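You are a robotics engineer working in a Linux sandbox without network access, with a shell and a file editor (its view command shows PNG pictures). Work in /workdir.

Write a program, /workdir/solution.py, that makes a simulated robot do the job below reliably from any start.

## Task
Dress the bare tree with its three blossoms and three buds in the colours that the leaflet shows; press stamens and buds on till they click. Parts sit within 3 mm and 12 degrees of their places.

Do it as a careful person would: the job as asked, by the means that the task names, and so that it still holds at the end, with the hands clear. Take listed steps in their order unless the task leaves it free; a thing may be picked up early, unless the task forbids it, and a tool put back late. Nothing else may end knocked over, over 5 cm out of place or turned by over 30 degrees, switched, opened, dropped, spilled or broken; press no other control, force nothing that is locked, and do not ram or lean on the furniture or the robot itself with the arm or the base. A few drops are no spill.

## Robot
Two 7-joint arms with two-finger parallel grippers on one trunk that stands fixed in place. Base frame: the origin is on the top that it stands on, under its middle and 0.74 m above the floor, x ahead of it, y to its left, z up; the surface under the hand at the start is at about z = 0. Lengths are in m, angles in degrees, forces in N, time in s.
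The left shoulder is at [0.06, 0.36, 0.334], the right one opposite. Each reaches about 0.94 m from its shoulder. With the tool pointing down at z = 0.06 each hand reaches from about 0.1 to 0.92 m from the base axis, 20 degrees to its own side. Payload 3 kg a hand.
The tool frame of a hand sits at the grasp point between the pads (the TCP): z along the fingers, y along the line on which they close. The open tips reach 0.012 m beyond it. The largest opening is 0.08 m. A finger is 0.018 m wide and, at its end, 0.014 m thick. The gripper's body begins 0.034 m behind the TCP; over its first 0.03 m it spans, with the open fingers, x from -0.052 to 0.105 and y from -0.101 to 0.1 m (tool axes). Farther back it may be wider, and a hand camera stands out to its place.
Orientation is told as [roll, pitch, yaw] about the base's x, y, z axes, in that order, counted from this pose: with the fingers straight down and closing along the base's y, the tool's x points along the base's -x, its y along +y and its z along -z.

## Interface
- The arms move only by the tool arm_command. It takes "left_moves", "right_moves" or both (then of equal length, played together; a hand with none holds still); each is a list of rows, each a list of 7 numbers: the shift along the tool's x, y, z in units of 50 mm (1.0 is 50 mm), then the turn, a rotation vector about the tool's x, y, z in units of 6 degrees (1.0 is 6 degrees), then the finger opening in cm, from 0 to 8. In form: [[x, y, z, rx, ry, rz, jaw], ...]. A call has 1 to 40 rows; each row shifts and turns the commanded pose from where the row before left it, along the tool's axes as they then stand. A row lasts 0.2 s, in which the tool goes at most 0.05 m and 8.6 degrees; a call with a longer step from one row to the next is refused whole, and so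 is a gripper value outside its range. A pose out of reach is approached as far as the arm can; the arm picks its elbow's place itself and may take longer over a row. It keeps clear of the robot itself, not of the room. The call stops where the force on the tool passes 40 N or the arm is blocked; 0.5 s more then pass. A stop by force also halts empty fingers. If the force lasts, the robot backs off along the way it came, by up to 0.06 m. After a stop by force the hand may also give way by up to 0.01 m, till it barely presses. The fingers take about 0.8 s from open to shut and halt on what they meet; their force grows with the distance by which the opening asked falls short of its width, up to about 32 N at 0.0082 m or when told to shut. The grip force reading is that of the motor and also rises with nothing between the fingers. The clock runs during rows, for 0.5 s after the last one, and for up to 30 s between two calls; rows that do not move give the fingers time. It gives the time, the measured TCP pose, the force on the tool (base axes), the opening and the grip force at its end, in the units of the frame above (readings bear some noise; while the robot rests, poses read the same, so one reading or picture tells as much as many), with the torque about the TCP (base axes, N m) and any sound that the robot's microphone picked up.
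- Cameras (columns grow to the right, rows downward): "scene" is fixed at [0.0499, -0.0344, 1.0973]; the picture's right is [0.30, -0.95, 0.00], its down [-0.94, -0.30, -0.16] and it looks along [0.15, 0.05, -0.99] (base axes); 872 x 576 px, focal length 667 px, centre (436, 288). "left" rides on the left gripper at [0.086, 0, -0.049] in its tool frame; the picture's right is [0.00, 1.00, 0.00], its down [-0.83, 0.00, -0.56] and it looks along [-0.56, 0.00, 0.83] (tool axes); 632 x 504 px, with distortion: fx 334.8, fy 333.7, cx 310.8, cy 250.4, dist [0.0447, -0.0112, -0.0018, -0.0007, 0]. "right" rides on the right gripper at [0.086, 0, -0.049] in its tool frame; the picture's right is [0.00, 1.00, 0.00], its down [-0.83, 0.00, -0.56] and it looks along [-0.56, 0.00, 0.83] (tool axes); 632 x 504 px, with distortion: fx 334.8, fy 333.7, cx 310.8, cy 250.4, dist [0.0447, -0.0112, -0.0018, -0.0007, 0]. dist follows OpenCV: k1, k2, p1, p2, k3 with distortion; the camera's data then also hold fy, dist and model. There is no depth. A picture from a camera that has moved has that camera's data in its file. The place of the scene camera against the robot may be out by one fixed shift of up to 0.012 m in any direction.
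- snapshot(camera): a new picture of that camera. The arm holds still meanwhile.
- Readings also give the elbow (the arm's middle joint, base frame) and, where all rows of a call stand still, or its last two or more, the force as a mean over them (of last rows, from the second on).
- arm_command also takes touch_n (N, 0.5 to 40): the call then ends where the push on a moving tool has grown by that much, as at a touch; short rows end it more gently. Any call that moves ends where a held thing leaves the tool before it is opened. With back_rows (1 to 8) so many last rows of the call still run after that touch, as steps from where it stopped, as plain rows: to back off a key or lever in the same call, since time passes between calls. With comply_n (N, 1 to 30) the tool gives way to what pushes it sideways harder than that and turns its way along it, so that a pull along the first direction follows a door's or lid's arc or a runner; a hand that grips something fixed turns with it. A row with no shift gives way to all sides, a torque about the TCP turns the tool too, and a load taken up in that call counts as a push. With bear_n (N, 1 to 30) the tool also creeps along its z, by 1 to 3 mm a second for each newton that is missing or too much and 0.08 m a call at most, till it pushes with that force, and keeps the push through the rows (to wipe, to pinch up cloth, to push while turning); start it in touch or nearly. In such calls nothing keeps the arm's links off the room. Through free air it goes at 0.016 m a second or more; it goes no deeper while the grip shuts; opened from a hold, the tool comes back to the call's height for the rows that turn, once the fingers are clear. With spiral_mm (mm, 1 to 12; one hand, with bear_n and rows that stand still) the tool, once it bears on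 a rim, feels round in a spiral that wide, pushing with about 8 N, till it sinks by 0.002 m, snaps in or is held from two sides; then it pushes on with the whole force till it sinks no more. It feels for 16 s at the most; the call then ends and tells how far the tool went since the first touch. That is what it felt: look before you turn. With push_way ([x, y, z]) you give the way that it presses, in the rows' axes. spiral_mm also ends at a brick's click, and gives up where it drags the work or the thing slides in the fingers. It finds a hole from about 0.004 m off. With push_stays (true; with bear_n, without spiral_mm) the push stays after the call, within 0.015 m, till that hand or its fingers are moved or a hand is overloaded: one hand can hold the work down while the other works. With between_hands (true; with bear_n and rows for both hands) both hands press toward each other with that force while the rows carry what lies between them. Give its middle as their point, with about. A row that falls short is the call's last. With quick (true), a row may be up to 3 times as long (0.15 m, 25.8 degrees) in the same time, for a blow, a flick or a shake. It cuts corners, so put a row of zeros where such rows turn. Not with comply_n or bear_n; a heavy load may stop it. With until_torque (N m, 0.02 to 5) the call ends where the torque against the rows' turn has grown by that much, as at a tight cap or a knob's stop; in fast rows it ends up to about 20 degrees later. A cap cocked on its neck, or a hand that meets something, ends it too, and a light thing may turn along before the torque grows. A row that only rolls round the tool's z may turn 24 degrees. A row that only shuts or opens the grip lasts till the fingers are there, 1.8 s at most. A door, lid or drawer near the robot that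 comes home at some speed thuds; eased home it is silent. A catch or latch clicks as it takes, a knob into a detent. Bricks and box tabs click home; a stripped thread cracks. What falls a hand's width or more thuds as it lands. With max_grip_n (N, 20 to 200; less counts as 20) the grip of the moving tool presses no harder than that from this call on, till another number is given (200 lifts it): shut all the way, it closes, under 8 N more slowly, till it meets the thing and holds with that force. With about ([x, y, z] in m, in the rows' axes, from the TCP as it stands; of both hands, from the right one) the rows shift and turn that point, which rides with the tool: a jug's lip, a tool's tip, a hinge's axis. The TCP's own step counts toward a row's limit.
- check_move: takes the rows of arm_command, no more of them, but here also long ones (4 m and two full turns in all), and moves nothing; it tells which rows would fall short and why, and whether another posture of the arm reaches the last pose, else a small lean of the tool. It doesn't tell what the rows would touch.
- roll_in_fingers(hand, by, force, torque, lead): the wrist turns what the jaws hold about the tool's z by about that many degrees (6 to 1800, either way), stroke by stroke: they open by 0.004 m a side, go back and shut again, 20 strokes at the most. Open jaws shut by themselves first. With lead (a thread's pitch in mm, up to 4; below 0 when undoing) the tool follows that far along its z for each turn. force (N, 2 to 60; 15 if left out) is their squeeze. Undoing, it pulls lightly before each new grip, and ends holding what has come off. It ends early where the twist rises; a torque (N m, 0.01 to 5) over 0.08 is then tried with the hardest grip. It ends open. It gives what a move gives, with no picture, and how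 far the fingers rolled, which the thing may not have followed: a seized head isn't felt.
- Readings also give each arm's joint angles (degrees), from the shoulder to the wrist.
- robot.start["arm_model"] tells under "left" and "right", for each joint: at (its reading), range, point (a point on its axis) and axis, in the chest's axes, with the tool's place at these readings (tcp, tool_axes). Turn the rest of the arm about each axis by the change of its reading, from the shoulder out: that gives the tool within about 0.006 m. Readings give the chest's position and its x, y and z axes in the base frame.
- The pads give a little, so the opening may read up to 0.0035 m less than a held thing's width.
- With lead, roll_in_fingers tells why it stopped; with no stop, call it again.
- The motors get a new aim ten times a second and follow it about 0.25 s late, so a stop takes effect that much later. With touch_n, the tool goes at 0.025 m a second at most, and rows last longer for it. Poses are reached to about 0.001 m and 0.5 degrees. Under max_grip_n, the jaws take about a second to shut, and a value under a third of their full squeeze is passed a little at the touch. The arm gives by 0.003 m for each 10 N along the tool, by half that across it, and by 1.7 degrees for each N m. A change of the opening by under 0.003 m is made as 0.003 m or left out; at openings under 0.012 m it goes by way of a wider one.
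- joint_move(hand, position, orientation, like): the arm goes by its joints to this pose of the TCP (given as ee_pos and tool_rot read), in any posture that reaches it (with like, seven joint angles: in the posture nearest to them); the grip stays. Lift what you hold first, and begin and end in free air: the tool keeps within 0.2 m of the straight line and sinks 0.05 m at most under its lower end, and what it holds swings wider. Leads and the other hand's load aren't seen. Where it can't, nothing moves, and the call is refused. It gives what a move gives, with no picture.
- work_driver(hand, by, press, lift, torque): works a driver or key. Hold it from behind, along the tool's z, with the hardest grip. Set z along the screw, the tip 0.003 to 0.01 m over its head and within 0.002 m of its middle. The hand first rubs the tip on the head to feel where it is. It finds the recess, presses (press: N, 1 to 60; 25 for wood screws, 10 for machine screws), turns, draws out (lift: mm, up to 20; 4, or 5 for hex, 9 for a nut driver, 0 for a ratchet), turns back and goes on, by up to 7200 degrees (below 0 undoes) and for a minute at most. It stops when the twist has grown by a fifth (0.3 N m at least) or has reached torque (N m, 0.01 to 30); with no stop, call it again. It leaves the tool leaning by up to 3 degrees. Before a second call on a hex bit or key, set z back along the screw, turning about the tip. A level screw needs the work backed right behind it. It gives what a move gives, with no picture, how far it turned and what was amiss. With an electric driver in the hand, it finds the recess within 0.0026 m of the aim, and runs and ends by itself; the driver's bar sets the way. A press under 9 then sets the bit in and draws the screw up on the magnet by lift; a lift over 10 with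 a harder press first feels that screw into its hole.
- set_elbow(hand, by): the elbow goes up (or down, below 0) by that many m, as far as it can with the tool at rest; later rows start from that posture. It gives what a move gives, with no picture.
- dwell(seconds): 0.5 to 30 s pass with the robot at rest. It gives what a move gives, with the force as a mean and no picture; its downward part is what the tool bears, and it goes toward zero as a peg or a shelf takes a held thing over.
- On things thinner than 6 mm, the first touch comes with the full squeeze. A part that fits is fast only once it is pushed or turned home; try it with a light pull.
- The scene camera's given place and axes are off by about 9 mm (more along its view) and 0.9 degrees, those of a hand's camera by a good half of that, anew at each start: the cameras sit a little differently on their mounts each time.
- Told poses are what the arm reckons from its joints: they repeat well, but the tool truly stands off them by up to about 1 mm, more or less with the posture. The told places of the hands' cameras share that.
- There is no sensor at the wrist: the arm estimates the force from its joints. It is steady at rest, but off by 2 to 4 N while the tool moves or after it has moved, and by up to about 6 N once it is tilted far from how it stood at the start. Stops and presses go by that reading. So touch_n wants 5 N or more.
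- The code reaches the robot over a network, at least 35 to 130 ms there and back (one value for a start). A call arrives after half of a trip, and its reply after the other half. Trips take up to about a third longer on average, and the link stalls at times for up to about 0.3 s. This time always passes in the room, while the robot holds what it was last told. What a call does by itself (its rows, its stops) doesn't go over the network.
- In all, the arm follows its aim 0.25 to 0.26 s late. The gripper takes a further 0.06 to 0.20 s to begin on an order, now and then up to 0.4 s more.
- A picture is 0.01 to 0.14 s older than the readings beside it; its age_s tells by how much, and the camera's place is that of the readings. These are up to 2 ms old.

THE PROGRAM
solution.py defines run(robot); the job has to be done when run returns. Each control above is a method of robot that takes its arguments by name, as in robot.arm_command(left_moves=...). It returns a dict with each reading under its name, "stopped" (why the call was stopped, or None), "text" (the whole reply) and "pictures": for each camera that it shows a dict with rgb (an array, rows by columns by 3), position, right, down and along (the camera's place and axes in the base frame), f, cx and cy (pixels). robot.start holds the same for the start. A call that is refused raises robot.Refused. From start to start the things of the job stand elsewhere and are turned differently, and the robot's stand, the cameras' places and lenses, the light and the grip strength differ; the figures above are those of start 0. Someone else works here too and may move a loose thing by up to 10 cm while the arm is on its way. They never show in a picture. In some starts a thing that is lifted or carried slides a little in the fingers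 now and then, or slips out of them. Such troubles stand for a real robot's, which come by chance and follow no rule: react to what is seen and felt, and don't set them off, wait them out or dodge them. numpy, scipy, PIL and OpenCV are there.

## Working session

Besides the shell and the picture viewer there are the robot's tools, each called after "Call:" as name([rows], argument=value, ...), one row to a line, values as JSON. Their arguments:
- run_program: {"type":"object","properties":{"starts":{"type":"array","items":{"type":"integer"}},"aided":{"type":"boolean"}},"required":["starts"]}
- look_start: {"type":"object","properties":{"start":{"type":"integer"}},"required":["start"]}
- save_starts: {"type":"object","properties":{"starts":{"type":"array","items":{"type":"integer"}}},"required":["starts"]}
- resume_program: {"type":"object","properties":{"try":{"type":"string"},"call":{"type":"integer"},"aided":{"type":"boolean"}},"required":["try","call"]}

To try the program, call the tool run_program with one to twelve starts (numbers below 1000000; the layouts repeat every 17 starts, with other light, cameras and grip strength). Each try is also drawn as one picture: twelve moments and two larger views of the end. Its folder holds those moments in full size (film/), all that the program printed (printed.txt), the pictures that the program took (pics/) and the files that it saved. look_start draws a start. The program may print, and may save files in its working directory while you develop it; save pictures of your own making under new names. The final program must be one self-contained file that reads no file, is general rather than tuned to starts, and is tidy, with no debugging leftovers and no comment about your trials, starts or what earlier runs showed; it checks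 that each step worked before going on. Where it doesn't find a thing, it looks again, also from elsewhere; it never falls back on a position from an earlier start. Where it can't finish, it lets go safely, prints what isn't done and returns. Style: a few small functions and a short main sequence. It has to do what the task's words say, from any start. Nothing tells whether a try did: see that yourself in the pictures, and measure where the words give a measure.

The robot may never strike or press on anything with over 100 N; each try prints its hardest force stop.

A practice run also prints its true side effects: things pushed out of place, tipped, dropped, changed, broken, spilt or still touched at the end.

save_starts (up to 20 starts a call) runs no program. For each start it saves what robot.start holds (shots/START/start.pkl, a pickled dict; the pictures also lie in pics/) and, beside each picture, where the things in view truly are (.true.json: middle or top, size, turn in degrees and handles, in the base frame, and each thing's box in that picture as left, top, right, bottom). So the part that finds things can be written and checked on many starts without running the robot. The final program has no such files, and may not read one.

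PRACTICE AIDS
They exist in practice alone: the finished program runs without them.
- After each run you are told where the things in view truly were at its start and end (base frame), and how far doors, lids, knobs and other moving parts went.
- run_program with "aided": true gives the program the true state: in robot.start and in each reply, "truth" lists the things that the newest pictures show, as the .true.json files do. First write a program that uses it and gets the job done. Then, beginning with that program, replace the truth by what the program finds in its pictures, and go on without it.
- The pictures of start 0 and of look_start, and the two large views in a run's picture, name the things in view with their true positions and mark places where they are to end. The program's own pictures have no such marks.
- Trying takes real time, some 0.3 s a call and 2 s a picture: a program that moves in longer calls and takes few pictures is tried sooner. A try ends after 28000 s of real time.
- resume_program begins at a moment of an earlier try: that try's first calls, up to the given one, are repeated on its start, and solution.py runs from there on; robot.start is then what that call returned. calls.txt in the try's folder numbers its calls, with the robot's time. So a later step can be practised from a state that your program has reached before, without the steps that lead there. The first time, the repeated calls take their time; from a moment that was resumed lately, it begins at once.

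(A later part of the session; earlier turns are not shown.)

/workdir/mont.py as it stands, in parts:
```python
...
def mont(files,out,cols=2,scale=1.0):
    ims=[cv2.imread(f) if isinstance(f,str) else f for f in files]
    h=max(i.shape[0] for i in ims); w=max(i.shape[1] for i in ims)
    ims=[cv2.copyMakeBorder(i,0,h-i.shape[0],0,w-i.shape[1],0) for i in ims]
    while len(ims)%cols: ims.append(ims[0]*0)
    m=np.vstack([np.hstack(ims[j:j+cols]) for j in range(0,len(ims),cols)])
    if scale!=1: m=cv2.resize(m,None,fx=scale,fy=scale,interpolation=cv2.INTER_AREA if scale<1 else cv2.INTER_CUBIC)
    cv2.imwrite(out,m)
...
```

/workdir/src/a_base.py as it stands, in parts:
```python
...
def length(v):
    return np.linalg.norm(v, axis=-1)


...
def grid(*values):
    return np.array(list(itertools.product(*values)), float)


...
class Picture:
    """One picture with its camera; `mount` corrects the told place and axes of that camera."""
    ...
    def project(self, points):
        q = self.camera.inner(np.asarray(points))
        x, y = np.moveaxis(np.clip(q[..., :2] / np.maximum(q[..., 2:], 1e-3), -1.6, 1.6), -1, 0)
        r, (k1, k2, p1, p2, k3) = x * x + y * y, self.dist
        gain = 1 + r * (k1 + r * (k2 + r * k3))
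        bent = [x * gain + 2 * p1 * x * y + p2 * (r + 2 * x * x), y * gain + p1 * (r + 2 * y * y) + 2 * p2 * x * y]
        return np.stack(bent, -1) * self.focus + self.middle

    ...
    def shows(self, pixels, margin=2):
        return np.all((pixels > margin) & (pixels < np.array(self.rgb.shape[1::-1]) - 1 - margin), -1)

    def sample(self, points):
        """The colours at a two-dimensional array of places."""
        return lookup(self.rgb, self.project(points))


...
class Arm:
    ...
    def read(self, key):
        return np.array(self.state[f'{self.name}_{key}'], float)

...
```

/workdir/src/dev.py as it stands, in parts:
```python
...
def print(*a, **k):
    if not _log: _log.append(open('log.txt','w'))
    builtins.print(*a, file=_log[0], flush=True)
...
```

```bash
cd /workdir && cat cal.py geo.py mont.py exp3.py; nproc; free -g; python -c "import cv2, scipy, numpy; print(cv2.__version__, scipy.__version__, numpy.__version__)"
```

```text
import numpy as np, cv2, pickle, itertools
from scipy.spatial.transform import Rotation as Rot
from scipy.optimize import least_squares
def K_of(p): return np.array([[p['f'],0,p['cx']],[0,p.get('fy',p['f']),p['cy']],[0,0,1.]]), np.array(p.get('dist',np.zeros(5)),float)
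def axes(p):
    C=np.column_stack([p['right'],p['down'],p['along']]); u,_,v=np.linalg.svd(C); return u@v
class View:
    def __init__(s,p,x=np.zeros(6)):
        s.p=p; s.K,s.d=K_of(p); s.C0=axes(p); s.o0=np.array(p['position']); s.set(x); s.rgb=p['rgb']
    def set(s,x):
        s.C=s.C0@Rot.from_rotvec(x[3:6]).as_matrix(); s.o=s.o0+s.C0@x[:3]; return s
    def proj(s,P):
        P=np.asarray(P,float); q=(P-s.o)@s.C; x=q[...,0]/q[...,2]; y=q[...,1]/q[...,2]
        r=x*x+y*y; k1,k2,p1,p2,k3=s.d; g=1+r*(k1+r*(k2+r*k3))
        return np.stack([s.K[0,0]*(x*g+2*p1*x*y+p2*(r+2*x*x))+s.K[0,2], s.K[1,1]*(y*g+p1*(r+2*y*y)+2*p2*x*y)+s.K[1,2]],-1)
    def norm(s,uv):
        n=cv2.undistortPoints(np.asarray(uv,float).reshape(-1,1,2),s.K,s.d).reshape(-1,2); return np.c_[n,np.ones(len(n))]
    def hit(s,n,z):
        r=n@s.C.T; return s.o+r*((z-s.o[2])/r[:,2])[:,None]
    def ortho(s,c,half,res,z):
        X,Y=np.meshgrid(np.arange(-half[0],half[0],res),np.arange(-half[1],half[1],res),indexing='ij')
        uv=s.proj(np.stack([X+c[0],Y+c[1],X*0+z],-1)).astype(np.float32)
        return cv2.remap(s.rgb,uv[...,0],uv[...,1],cv2.INTER_CUBIC),uv
def calib(D,z0=0.045,free_f=False):
    V=[View(d['pic']) for d in D]; F=[]; sift=cv2.SIFT_create(contrastThreshold=0.03)
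    for v in V:
        im,uv=v.ortho((0.322,-0.13),(0.065,0.13),0.0004,z0)
        k,de=sift.detectAndCompute(cv2.cvtColor(im,cv2.COLOR_RGB2GRAY),None)
        pt=np.array([a.pt for a in k],np.float32)
        u=cv2.remap(uv,pt[None,:,0],pt[None,:,1],cv2.INTER_LINEAR)[0]
        F.append((pt,de,v.norm(u)))
    M=[]
    for i,j in itertools.combinations(range(len(V)),2):
        m=cv2.BFMatcher().knnMatch(F[i][1],F[j][1],k=2); m=np.array([(a.queryIdx,a.trainIdx) for a,b in m if a.distance<0.7*b.distance])
        if len(m)<15: continue
        H,ok=cv2.findHomography(F[i][0][m[:,0]],F[j][0][m[:,1]],cv2.RANSAC,1.2); m=m[ok[:,0]>0]
        if len(m)>=12: M.append((i,j,F[i][2][m[:,0]],F[j][2][m[:,1]]))
    def res(x,split=False):
        for v in V: v.set(x)
        s=np.array([1+x[7]*free_f,1+x[7]*free_f,1])
        r=[(V[i].hit(a*s,x[6])-V[j].hit(b*s,x[6]))[:,:2]*1000 for i,j,a,b in M]
        return r if split else np.concatenate(r).ravel()
    o=least_squares(res,np.r_[np.zeros(6),z0,0],loss='soft_l1',f_scale=0.3,x_scale=0.001)
    return o.x,res(o.x,True),M
if __name__=='__main__':
    D=pickle.load(open('runs/004_start0/D.pkl','rb'))
    for h in('right','left'):
        d=[a for a in D if a['h']==h]
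        for name,sel,ff in(('all',d,0),('allf',d,1),('yaw',d[:5],0),('yaw+',d[:8],0),('other',d[5:],0)):
            x,r,M=calib(sel,free_f=ff)
            print(h,name,(x[:3]*1000).round(2),np.degrees(x[3:6]).round(2),(x[6]*1000).round(2),x[7].round(4),'rms',np.sqrt(np.mean(np.concatenate(r)**2)).round(3),len(M),sum(len(m[2]) for m in M))
            if name=='all':
                np.save(f'tmp/cal_{h}.npy',x)
                print([(m[0],m[1],len(a),a.mean(0).round(2).tolist()) for m,a in zip(M,r) if m[0]==0])
from cal import *
def basis(a):
    a=np.asarray(a,float); a=a/np.linalg.norm(a); u=np.cross(a,[1,0,0] if abs(a[0])<0.8 else [0,1,0]); u/=np.linalg.norm(u)
    return np.column_stack([u,np.cross(a,u),a])
def outline(v,prof,c,R,step=1.5):
    t=np.linspace(0,2*np.pi,72,endpoint=False)
    idx=np.array([(i,a) for i in range(len(prof)) for a in t])
    def pts(prof,idx):
        p=np.asarray(prof)[idx[:,0].astype(int)]; return np.c_[p[:,0]*np.cos(idx[:,1]),p[:,0]*np.sin(idx[:,1]),p[:,1]]
    uv=v.proj(c+pts(prof,idx)@R.T)
    h=cv2.convexHull(uv.astype(np.float32),returnPoints=False)[:,0]
    a,b=h,np.roll(h,-1); d=uv[b]-uv[a]; L=np.linalg.norm(d,axis=1); s=np.r_[0,np.cumsum(L)]
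    q=np.arange(0,s[-1],step); k=np.searchsorted(s,q,'right')-1; w=((q-s[k])/L[k])[:,None]
    n=np.c_[d[k,1],-d[k,0]]/L[k,None]
    return (lambda pr:pts(pr,idx[a[k]])*(1-w)+pts(pr,idx[b[k]])*w),n
def edges(score,uv,n,reach):
    t=np.arange(-reach-2,reach+2.01,0.5); P=(uv[:,None]+t[None,:,None]*n[:,None]).astype(np.float32)
    s=cv2.remap(score,P[...,0],P[...,1],cv2.INTER_LINEAR,borderMode=cv2.BORDER_REPLICATE)
    g=s[:,:-4]-s[:,4:]; tt=t[2:-2]; k=np.argmax(g[:,1:-1],1)+1; i=np.arange(len(k))
    a,b,c=g[i,k-1],g[i,k],g[i,k+1]
    return tt[k]+0.5*np.clip(0.5*(a-c)/np.minimum(a-2*b+c,-1e-6),-1,1),b
def fit(V,S,model,x,reach=(6,4,3,2,2),thr=0.08,draw=None):
    x=np.array(x,float)
    for r in reach:
        obs=[]
        for v,s in zip(V,S):
            for j,(prof,c,R) in enumerate(model(x)):
                f,n=outline(v,prof,c,R); uv=v.proj(c+f(prof)@R.T); d,g=edges(s,uv,n,r)
                ok=(g>thr)&(uv[:,0]>3)&(uv[:,0]<628)&(uv[:,1]>3)&(uv[:,1]<500); obs.append((v,j,f,n,uv+d[:,None]*n,ok))
        def res(x):
            m=model(x); return np.concatenate([((v.proj(m[j][1]+f(m[j][0])@m[j][2].T)-t)*n).sum(1)[ok] for v,j,f,n,t,ok in obs])
        o=least_squares(res,x,loss='cauchy',f_scale=0.5); x=o.x
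    return x,np.median(abs(o.fun)),len(o.fun)
def green(rgb):
    f=rgb.astype(np.float32); return (f[...,1]-np.maximum(f[...,0],f[...,2]))/(f[...,1]+15)
import sys,cv2,numpy as np
def mont(files,out,cols=2,scale=1.0):
    ims=[cv2.imread(f) if isinstance(f,str) else f for f in files]
    h=max(i.shape[0] for i in ims); w=max(i.shape[1] for i in ims)
    ims=[cv2.copyMakeBorder(i,0,h-i.shape[0],0,w-i.shape[1],0) for i in ims]
    while len(ims)%cols: ims.append(ims[0]*0)
    m=np.vstack([np.hstack(ims[j:j+cols]) for j in range(0,len(ims),cols)])
    if scale!=1: m=cv2.resize(m,None,fx=scale,fy=scale,interpolation=cv2.INTER_AREA if scale<1 else cv2.INTER_CUBIC)
    cv2.imwrite(out,m)
if __name__=='__main__':
    mont(sys.argv[4:],sys.argv[1],int(sys.argv[2]),float(sys.argv[3]))
def run(robot):
    robot=Spy(robot); state=dict(robot.start)
    arms=[Arm(robot,n,state) for n in('left','right')]
    def go(a,pose):
        q,ok=a.chain.solve(stack([pose])); print(ok, a.swing(pose,q[0]) if ok[0] else None)
    for a in arms:
        a.glide(a.aim.shifted(UP*(0.40-a.aim.p[2])),0.04)
    park=lambda a:Pose(np.array([0.42,0.40*a.side,0.42]),attitude(0))
    for a in arms[::-1] if arms[1].pose.p[1]<-0.2 else arms: go(a,park(a))
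    for a in arms:
        s=a.side; robot.tag='survey'
        for tgt,d,yaw,pitch in (((0.40,0.34*s,0),0.40,0,34),((0.22,0.46*s,0),0.40,25*s,50),((0.36,0.10*s,0),0.40,0,34),((0.13,0.17*s,0),0.42,-25*s,58)):
            go(a,aimed_at(np.array(tgt),d,attitude(yaw,pitch))); a.look()
        go(a,park(a))
    T=[t for d in robot.D for t in d['truth']]
    leaf=np.array([t for t in T if 'leaflet' in t['name']][0]['centre'])
    pot=np.array([leaf[0]-0.305,0,0]); tr=[t for t in T if 'tree' in t['name'] and 'leaf' not in t['name']]
    pot=np.array(tr[0]['centre'])*[1,1,0] if tr else None
    for a in arms:
        if pot is None: break
        az=heading(pot-a.chain.shoulder); robot.tag='cal'
        go(a,Pose(pot+[0,0,0.33],attitude(az/2)))
        for d,yaw,pitch in (((0,0,0.215),az/2-65,0),((0,0,0.215),az/2,0),((0,0,0.215),az/2+65,0),((0.04,-0.07,0.215),0,25),((0.04,0.07,0.215),0,25),((-0.02,0,0.215),az/2,-18)):
            go(a,Pose(pot+d,attitude(yaw,pitch))); a.look()
        go(a,Pose(pot+[0,0,0.33],attitude(az/2)))
        if a.name=='right':
            robot.tag='leaf'; go(a,aimed_at(leaf*[1,1,0]+[-0.05,-0.13,0.06],0.24,attitude(0,0))); a.look()
            go(a,Pose(pot+[0.1,-0.1,0.35],attitude(0)))
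        go(a,park(a))
    robot.save()
2
               total        used        free      shared  buff/cache   available
Mem:               3           0           3           0           0           3
Swap:              0           0           0
4.12.0 1.16.1 2.3.5
```

```bash
cd /workdir && cat > t.py <<'E'
import pickle,cv2,numpy as np
from mont import mont
D=pickle.load(open('runs/008_start17/D.pkl','rb'))
mont([d['pic']['rgb'][...,::-1] for d in D if d['tag']=='survey'],'tmp/m.png',4,0.75)
for t in D[0]['truth']: print(t)
for s in range(17):
    st=pickle.load(open(f'shots/{s}/start.pkl','rb'))
    if s==0: print(st.keys())
E
python t.py; ls shots/0 shots/0/pics
```

```text
{'name': 'large petal ring', 'centre': [0.392, 0.259, 0.014], 'size': [0.056, 0.056, 0.018], 'yaw': 5.0, 'tilt': 31, 'foot_top_z': [-0.009, 0.038]}
{'name': 'small petal ring', 'centre': [0.302, 0.036, 0.017], 'size': [0.039, 0.039, 0.015], 'yaw': 83.0, 'tilt': 0, 'foot_top_z': [0.009, 0.024]}
{'name': 'large petal ring', 'centre': [0.478, -0.055, 0.018], 'size': [0.056, 0.056, 0.018], 'yaw': 115.0, 'tilt': 0, 'foot_top_z': [0.009, 0.027]}
{'name': 'small petal ring', 'centre': [0.14, 0.071, 0.008], 'size': [0.039, 0.039, 0.015], 'yaw': 23.0, 'tilt': 0, 'foot_top_z': [0.0, 0.015]}
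{'name': 'large petal ring', 'centre': [0.429, 0.133, 0.018], 'size': [0.056, 0.056, 0.018], 'yaw': 166.0, 'tilt': 0, 'foot_top_z': [0.009, 0.027]}
{'name': 'small petal ring', 'centre': [0.562, 0.155, 0.008], 'size': [0.039, 0.039, 0.015], 'yaw': 114.0, 'tilt': 0, 'foot_top_z': [0.0, 0.015]}
{'name': 'stamen', 'centre': [0.123, -0.262, 0.007], 'size': [0.014, 0.014, 0.022], 'yaw': 11.0, 'tilt': 90, 'foot_top_z': [-0.001, 0.015]}
{'name': 'flower bud', 'centre': [0.529, -0.405, 0.011], 'size': [0.021, 0.021, 0.031], 'yaw': -162.0, 'tilt': 90, 'foot_top_z': [0.0, 0.021]}
{'name': 'stamen', 'centre': [0.451, -0.305, 0.016], 'size': [0.014, 0.014, 0.022], 'yaw': -102.0, 'tilt': 90, 'foot_top_z': [0.007, 0.024]}
{'name': 'flower bud', 'centre': [0.495, -0.285, 0.019], 'size': [0.021, 0.021, 0.031], 'yaw': -97.0, 'tilt': 90, 'foot_top_z': [0.006, 0.032]}
{'name': 'stamen', 'centre': [0.525, -0.151, 0.007], 'size': [0.014, 0.014, 0.022], 'yaw': 2.0, 'tilt': 90, 'foot_top_z': [-0.003, 0.017]}
{'name': 'flower bud', 'centre': [0.28, -0.31, 0.019], 'size': [0.021, 0.021, 0.031], 'yaw': 138.0, 'tilt': 90, 'foot_top_z': [0.006, 0.032]}
dict_keys(['stopped', 'text', 't', 'left_ee_pos', 'left_tool_rot', 'left_ft_force', 'left_ft_torque', 'left_width', 'left_finger_force', 'left_joint angles', 'left_elbow', 'right_ee_pos', 'right_tool_rot', 'right_ft_force', 'right_ft_torque', 'right_width', 'right_finger_force', 'right_joint angles', 'right_elbow', 'chest position', 'chest axes', 'pictures', 'arm_model'])
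shots/0:
pics
start.pkl

shots/0/pics:
000_left.json
000_left.png
000_left.true.json
000_right.json
000_right.png
000_right.true.json
000_scene.json
000_scene.png
000_scene.true.json
```

View /workdir/tmp/m.png

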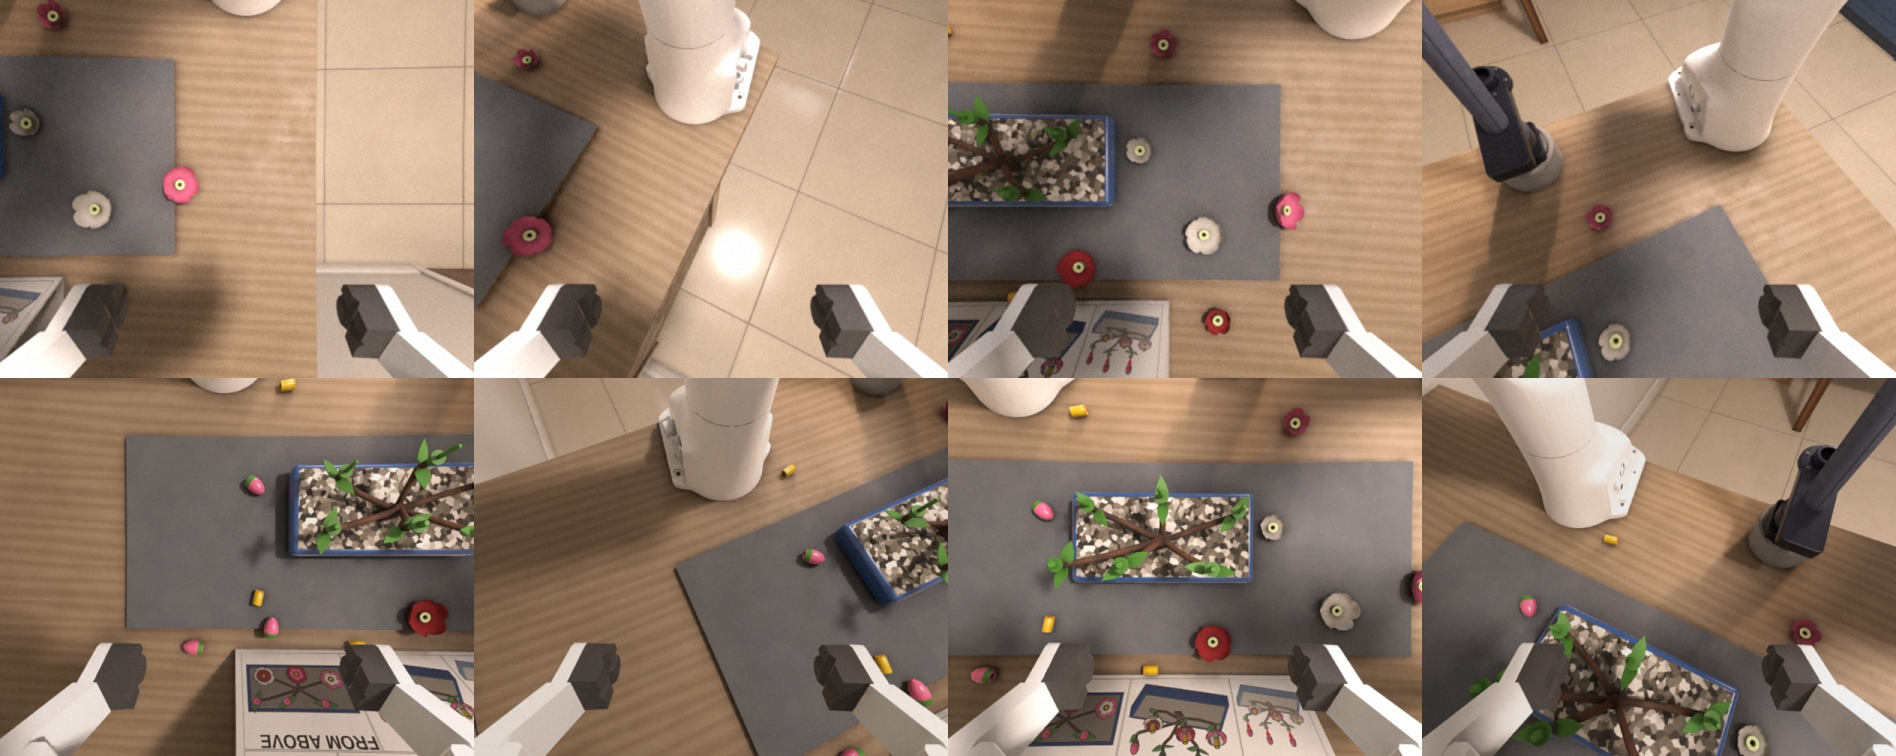

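```bash
cd /workdir && cat > t.py <<'E'
import pickle,cv2,numpy as np,json,glob
from mont import mont
ims=[]
L={}
for s in range(17):
    T=[]
    for f in glob.glob(f'shots/{s}/pics/*.true.json'):
        j=json.load(open(f)); j=j if isinstance(j,list) else j.get('things',j)
        for t in j:
            if not any(t['name']==u['name'] and t['centre']==u['centre'] for u in T): T.append(t)
    for f in glob.glob('runs/00[89]*/D.pkl'):
        if int(f.split('start')[1].split('/')[0])%17==s:
            for d in pickle.load(open(f,'rb')):
                for t in d['truth']:
                    if not any(t['name']==u['name'] and np.allclose(t['centre'],u['centre'],atol=0.004) for u in T): T.append(t)
    L[s]=T
    im=np.full((260,400,3),255,np.uint8); S=300
    P=lambda x,y:(int(200-y*S),int(245-x*S))
    for y in(0.36,-0.36): cv2.circle(im,P(0.06,y),int(0.08*S),(200,200,200),-1); cv2.circle(im,P(0.06,y),int(0.235*S),(200,200,200),1)
    for t in T:
        c=t['centre']; n=t['name']
        if 'ring' in n: cv2.circle(im,P(*c[:2]),int(t['size'][0]/2*S),(0,0,255) if t['tilt']<5 else (255,0,255),-1)
        elif 'stamen' in n: cv2.circle(im,P(*c[:2]),3,(0,180,220),-1)
        elif 'bud' in n: cv2.circle(im,P(*c[:2]),4,(0,160,0),-1)
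        else:
            sz=t['size']; cv2.rectangle(im,P(c[0]-sz[1]/2,c[1]-sz[0]/2),P(c[0]+sz[1]/2,c[1]+sz[0]/2),(255,0,0),1)
    cv2.putText(im,f'{s} n={sum(any(k in t["name"] for k in("ring","stamen","bud")) for t in T)}',(2,15),0,0.5,(0,0,0))
    ims.append(im)
pickle.dump(L,open('tmp/layouts.pkl','wb'))
mont(ims,'tmp/m.png',4,1)
print({t['name'] for T in L.values() for t in T})
E
python t.py
```

```text
{'small petal ring', 'flower bud', 'bare tree', 'large petal ring', 'blossom tree leaflet', 'grey project board', 'stamen'}
```

View /workdir/tmp/m.png

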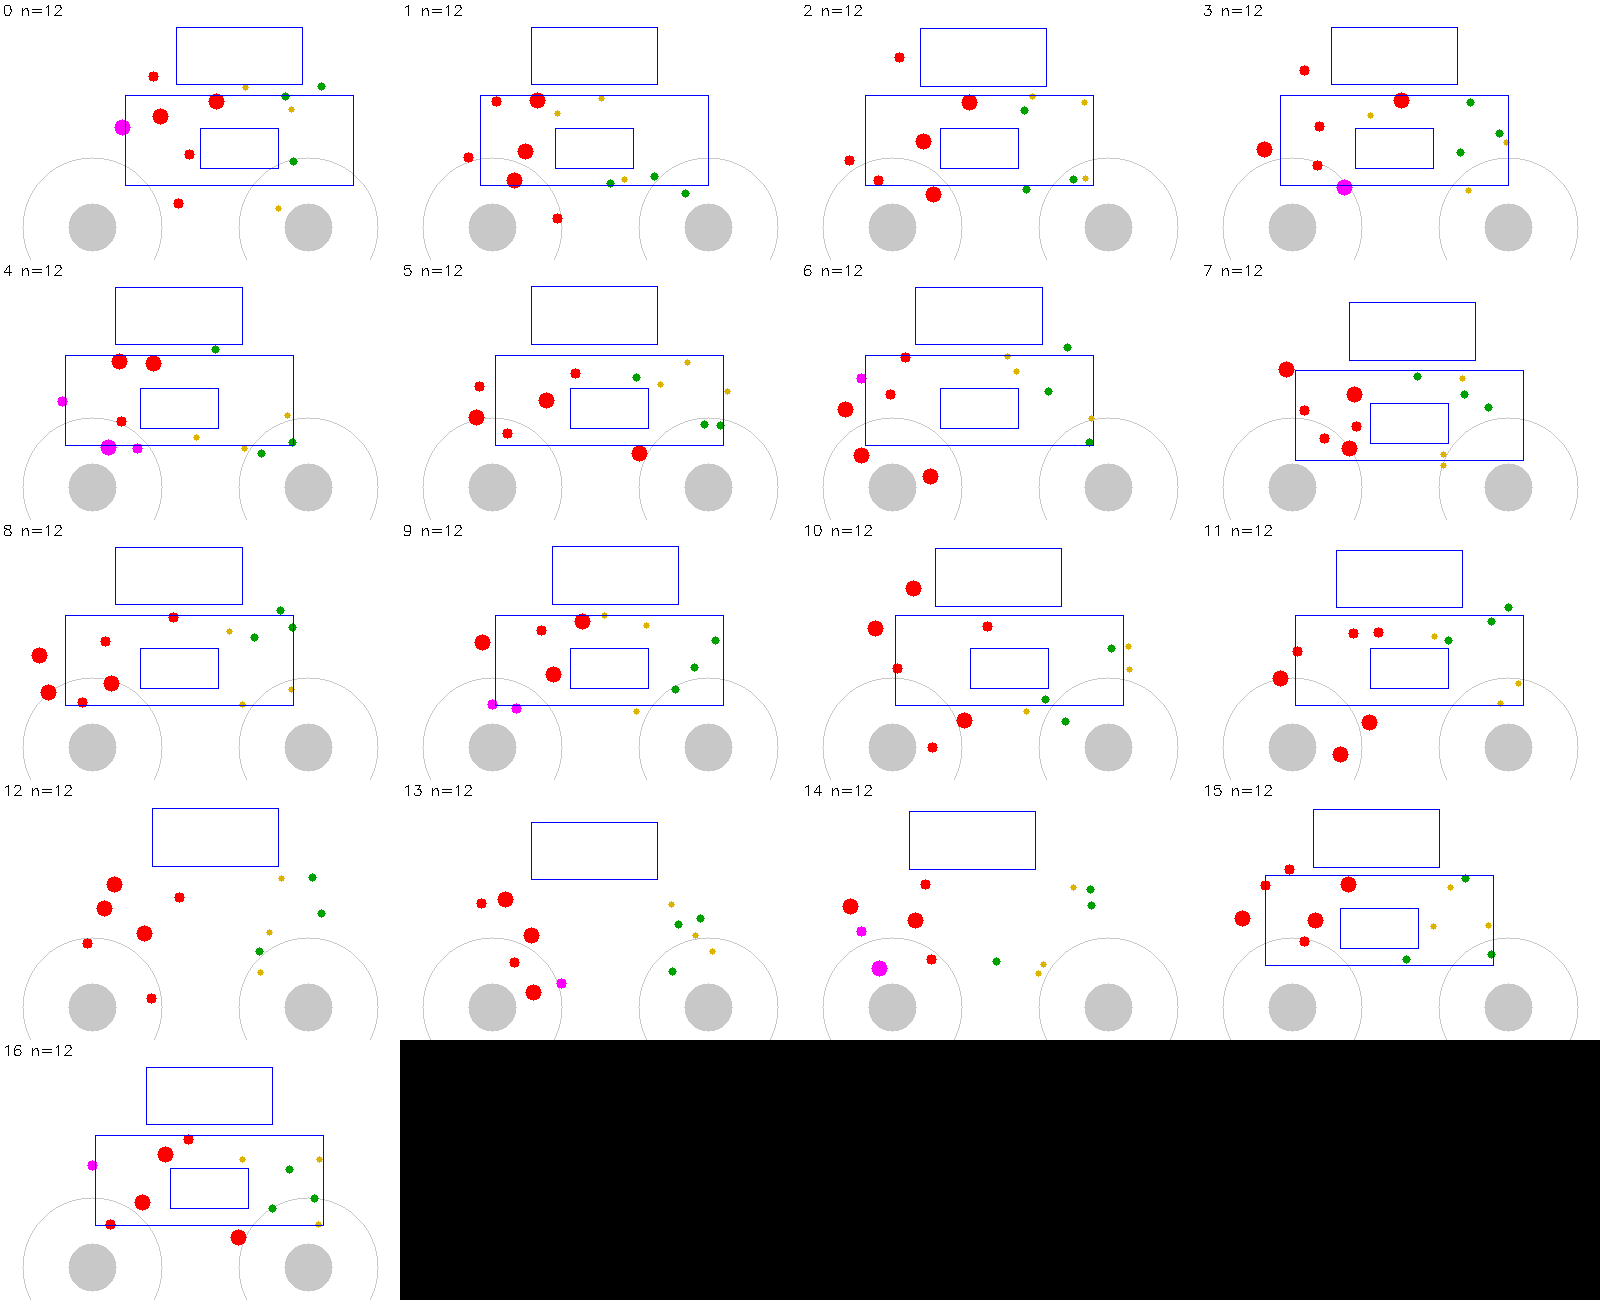

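```bash
cd /workdir && cat > t.py <<'E'
import pickle,cv2,numpy as np,glob
from mont import mont
ims=[]
for f in sorted(glob.glob('runs/00[89]*/D.pkl')):
    D=pickle.load(open(f,'rb'))
    s=[d for d in D if d['tag']=='survey']; ims+=[s[2]['pic']['rgb'][...,::-1]]
    l=[d for d in D if d['tag']=='leaf']; ims+=[(l[0] if l else s[4])['pic']['rgb'][...,::-1]]
mont(ims,'tmp/m.png',6,0.5)
E
python t.py
```

```text
(no output)
```

View /workdir/tmp/m.png

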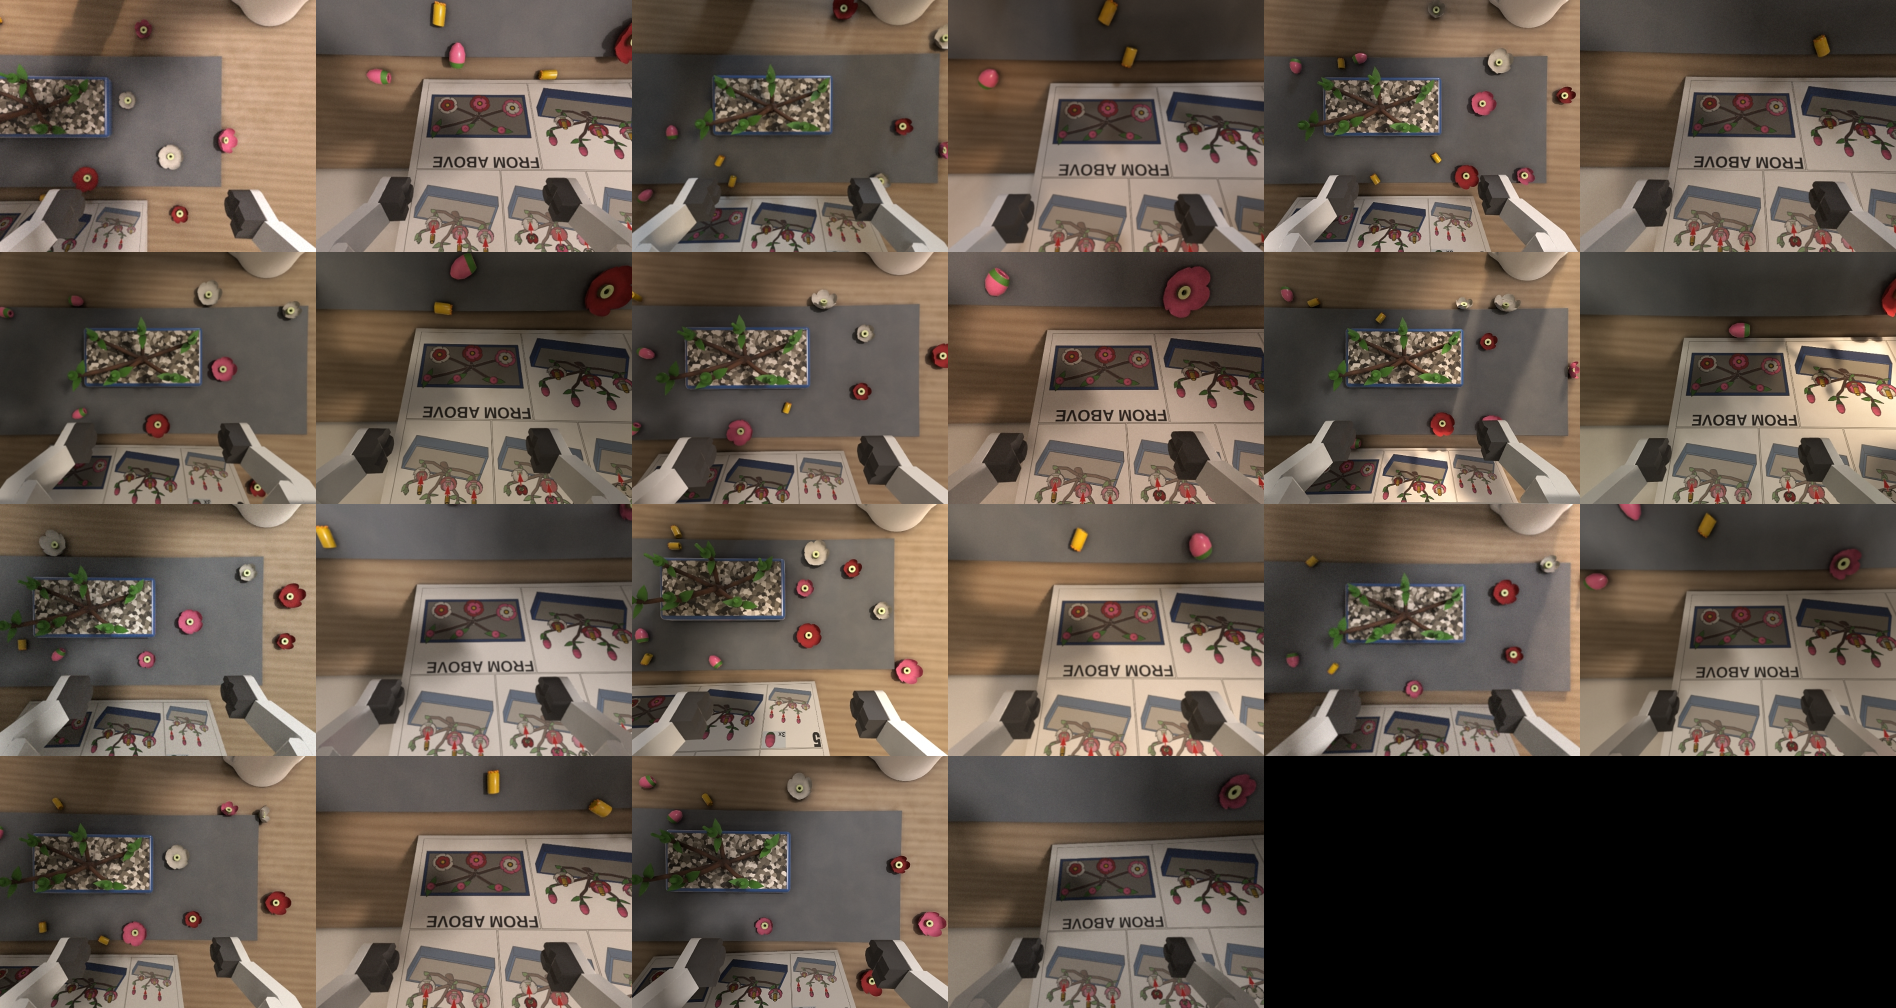

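```bash
cd /workdir && cat > t.py <<'E'
import pickle,cv2,numpy as np,glob
from mont import mont
for r in('005','006','007'):
    D=pickle.load(open(f'runs/{r}_start0/D.pkl','rb'))
    print(r,[ (d['name'] if isinstance(d,dict) else d[0]) for d in D])
D=pickle.load(open(f'runs/005_start0/D.pkl','rb'))
mont([d['pic']['rgb'][130:370,190:430,::-1] for d in D],'tmp/m.png',7,1)
D=pickle.load(open('runs/009_start230/D.pkl','rb'))
mont([d['pic']['rgb'][...,::-1] for d in D if d['tag']=='cal'][:6],'tmp/m2.png',3,0.8)
E
python t.py
```

```text
005 ['stamen', 'stamen', 'stamen', 'stamen', 'stamen', 'bud', 'bud', 'bud', 'bud', 'bud', 'large', 'large', 'large', 'large', 'small', 'small', 'small', 'small', 'hand']
006 ['open', 'shut', 'up', 'above', 'above', 'on', 'rel', 'done', 'open', 'shut', 'up', 'above', 'above', 'on', 'rel', 'done', 'open', 'shut', 'laid', 'tilt', 'tiltshut', 'turned', 'stood', 'stoodrel', 'standing', 'open', 'shut', 'laid', 'tilt', 'tiltshut', 'turned', 'stood', 'stoodrel', 'standing']
007 ['shut', 'carry', 'carry', 'carry', 'carry', 'carry', 'carry', 'open', 'shut', 'laid', 'tilt', 'tiltshut', 'turned', 'stood', 'stoodrel', 'standing', 'around', 'held', 'above', 'pushed', 'rel', 'done', 'open', 'shut', 'laid', 'tilt', 'tiltshut', 'turned', 'stood', 'stoodrel', 'standing', 'around', 'held', 'above', 'pushed', 'rel', 'done']
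```

View /workdir/tmp/m.png

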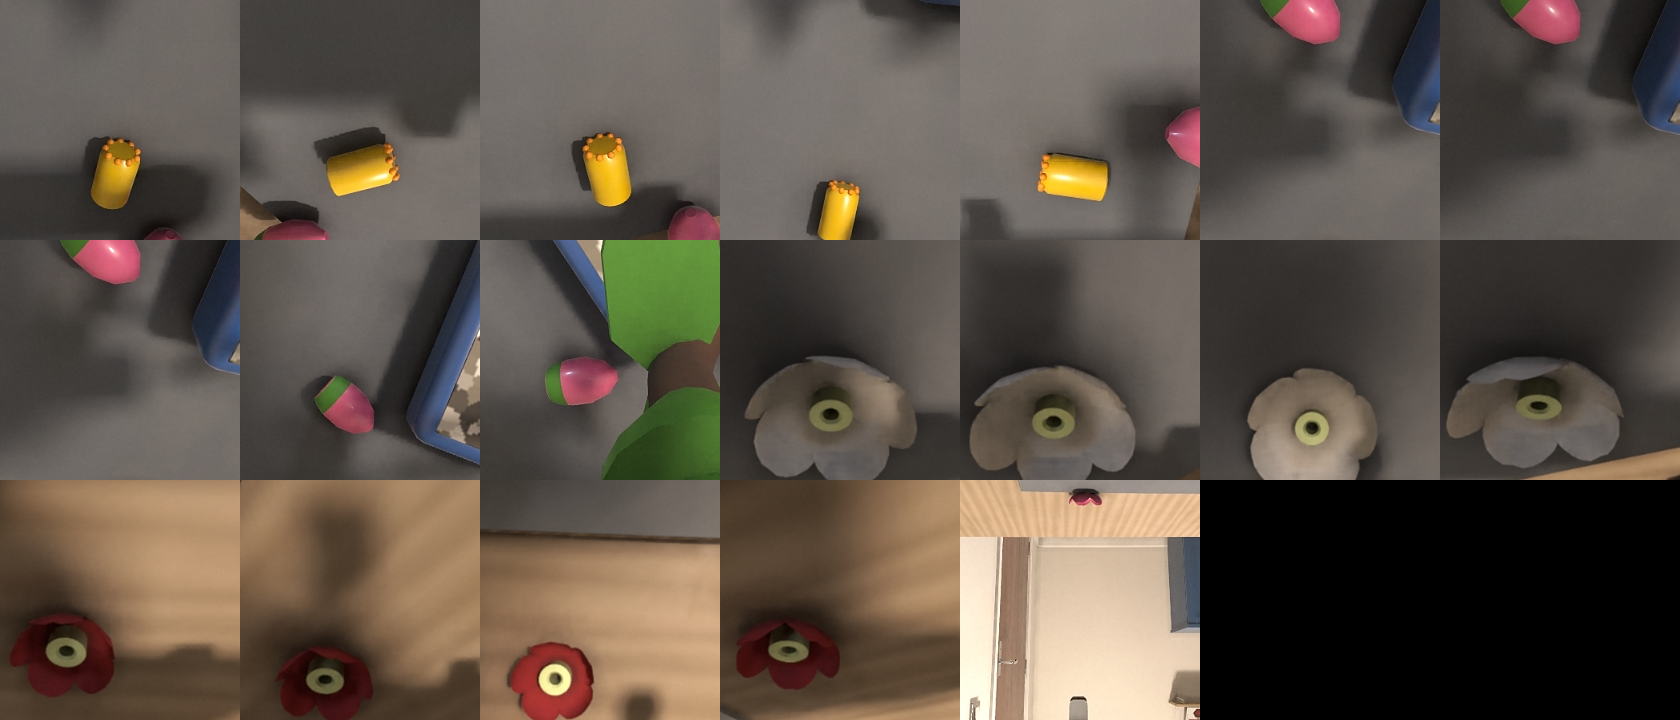

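View /workdir/tmp/m2.png

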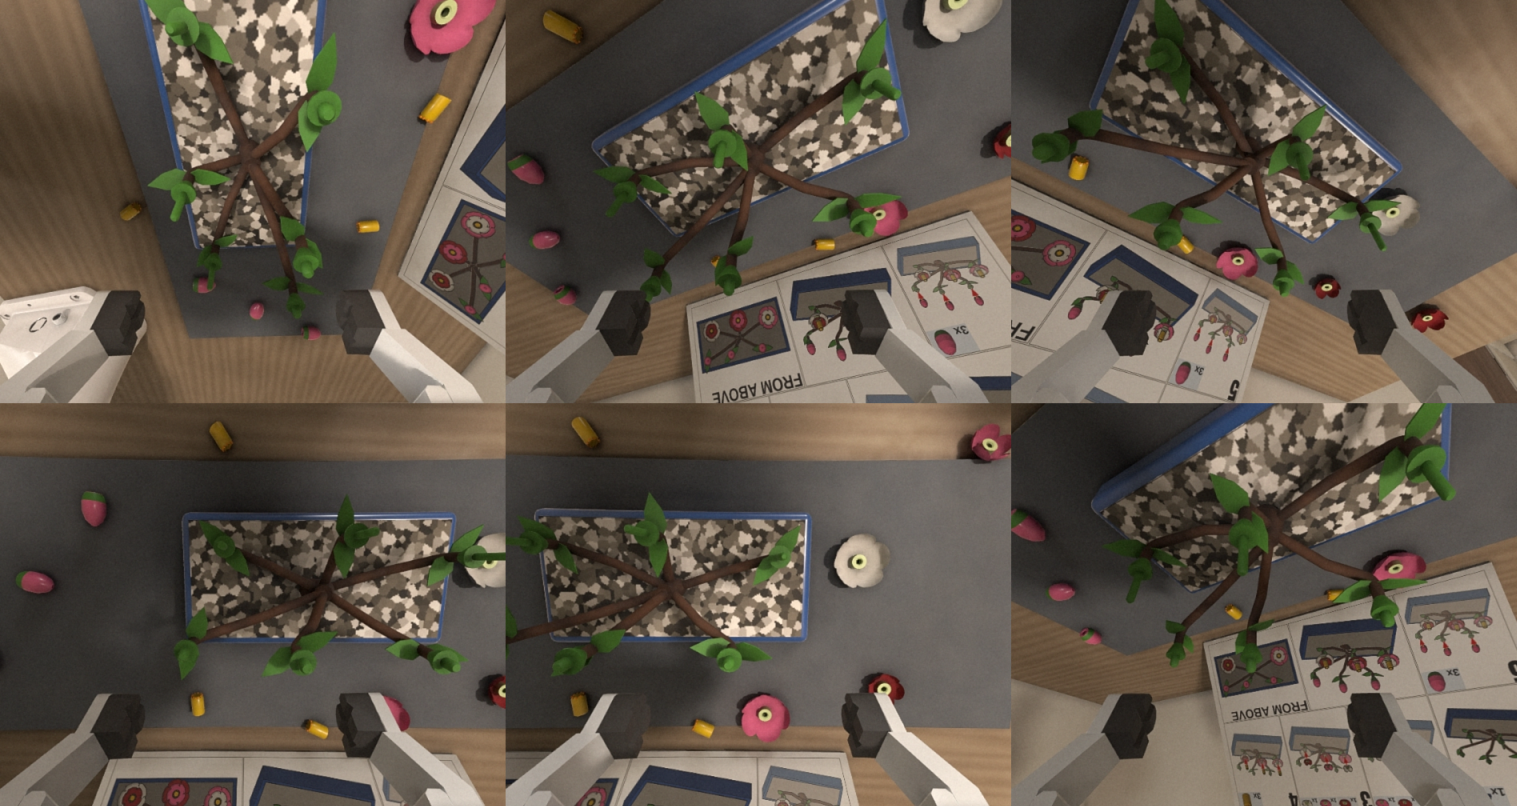

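```bash
cd /workdir && cat > lib.py <<'E'
import glob,pickle,os
src=''.join(open(f).read()+'\n' for f in sorted(glob.glob('src/[a-z]_*.py')))
exec(compile(src,'all_src','exec'))
open('tmp/all_src.py','w').write(src)
from mont import mont
np.set_printoptions(suppress=True, precision=4, linewidth=200)
def runs(pat='runs/00[89]*'):
    for f in sorted(glob.glob(pat+'/D.pkl')):
        D=pickle.load(open(f,'rb')); s=int(f.split('start')[1].split('/')[0])
        yield s,D
LAY=pickle.load(open('tmp/layouts.pkl','rb'))
E
cat > t.py <<'E'
from lib import *
rows=[]
for s,D in runs():
    T=LAY[s%17]; row=[]
    for t in T:
        if not any(k in t['name'] for k in('ring','stamen','bud')): continue
        best=None
        for d in D:
            if d['tag']!='survey': continue
            p=Picture(d['pic']); uv=p.project(t['centre'])
            if p.shows(uv,32) and (uv[1]<350 or abs(uv[0]-311)<110) and (best is None or length(uv-p.middle)<best[0]): best=(length(uv-p.middle),p,uv)
        if best is None: row.append(np.zeros((64,64,3),np.uint8)); continue
        u,v=best[2].astype(int); row.append(best[1].rgb[v-32:v+32,u-32:u+32,::-1])
    rows+=row
    d=[d for d in D if d['tag']=='survey']
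    tr=[t for t in T if t['name']=='bare tree'][0]['centre']
    for k,sg in((2,1),(6,-1)):
        p=Picture(d[k]['pic']); g=grid(np.linspace(-0.09,0.15,20)+tr[0],np.linspace(-.3,.3,40)+tr[1],[0.009]); c=p.sample(g[None])[0].astype(float)
        print(s,d[k]['h'],np.median(c,0),np.median(c/c[:,1:2].clip(1),0),end=' | ')
    print()
mont(rows,'tmp/m.png',12,2)
E
python t.py
```

```text
17 left [82.  75.5 71. ] [1.0952 1.     0.9613] | 17 right [115. 108. 102.] [1.0778 1.     0.9651] | 
23 left [76.5 71.  62. ] [1.0833 1.     0.8938] | 23 right [83. 73. 60.] [1.1667 1.     0.8552] | 
103 left [84. 79. 70.] [1.0723 1.     0.9441] | 103 right [75.  69.  61.5] [1.0909 1.     0.9184] | 
121 left [76. 71. 63.] [1.0682 1.     0.9157] | 121 right [75. 69. 61.] [1.0765 1.     0.8947] | 
139 left [81.5 78.  73. ] [1.0769 1.     0.9462] | 139 right [85.5 76.  68. ] [1.131  1.     0.9176] | 
157 left [76.  73.  67.5] [1.0638 1.     0.9355] | 157 right [72. 68. 58.] [1.0581 1.     0.9141] | 
175 left [80. 78. 76.] [1.0091 1.     0.9811] | 175 right [110. 106. 103.] [1.0351 1.     0.9907] | 
194 left [86.5 78.  70. ] [1.0758 1.     0.9101] | 194 right [113.  102.   90.5] [1.1055 1.     0.8957] | 
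212 left [89. 86. 82.] [1.0422 1.     0.9812] | 212 right [83. 79. 73.] [1.0485 1.     0.9507] | 
230 left [69.  65.  61.5] [1.0622 1.     0.9451] | 230 right [86. 80. 75.] [1.0851 1.     0.9487] | 
248 left [73. 70. 69.] [1.0435 1.     0.9747] | 248 right [76. 74. 73.] [1.0315 1.     0.9873] | 
```

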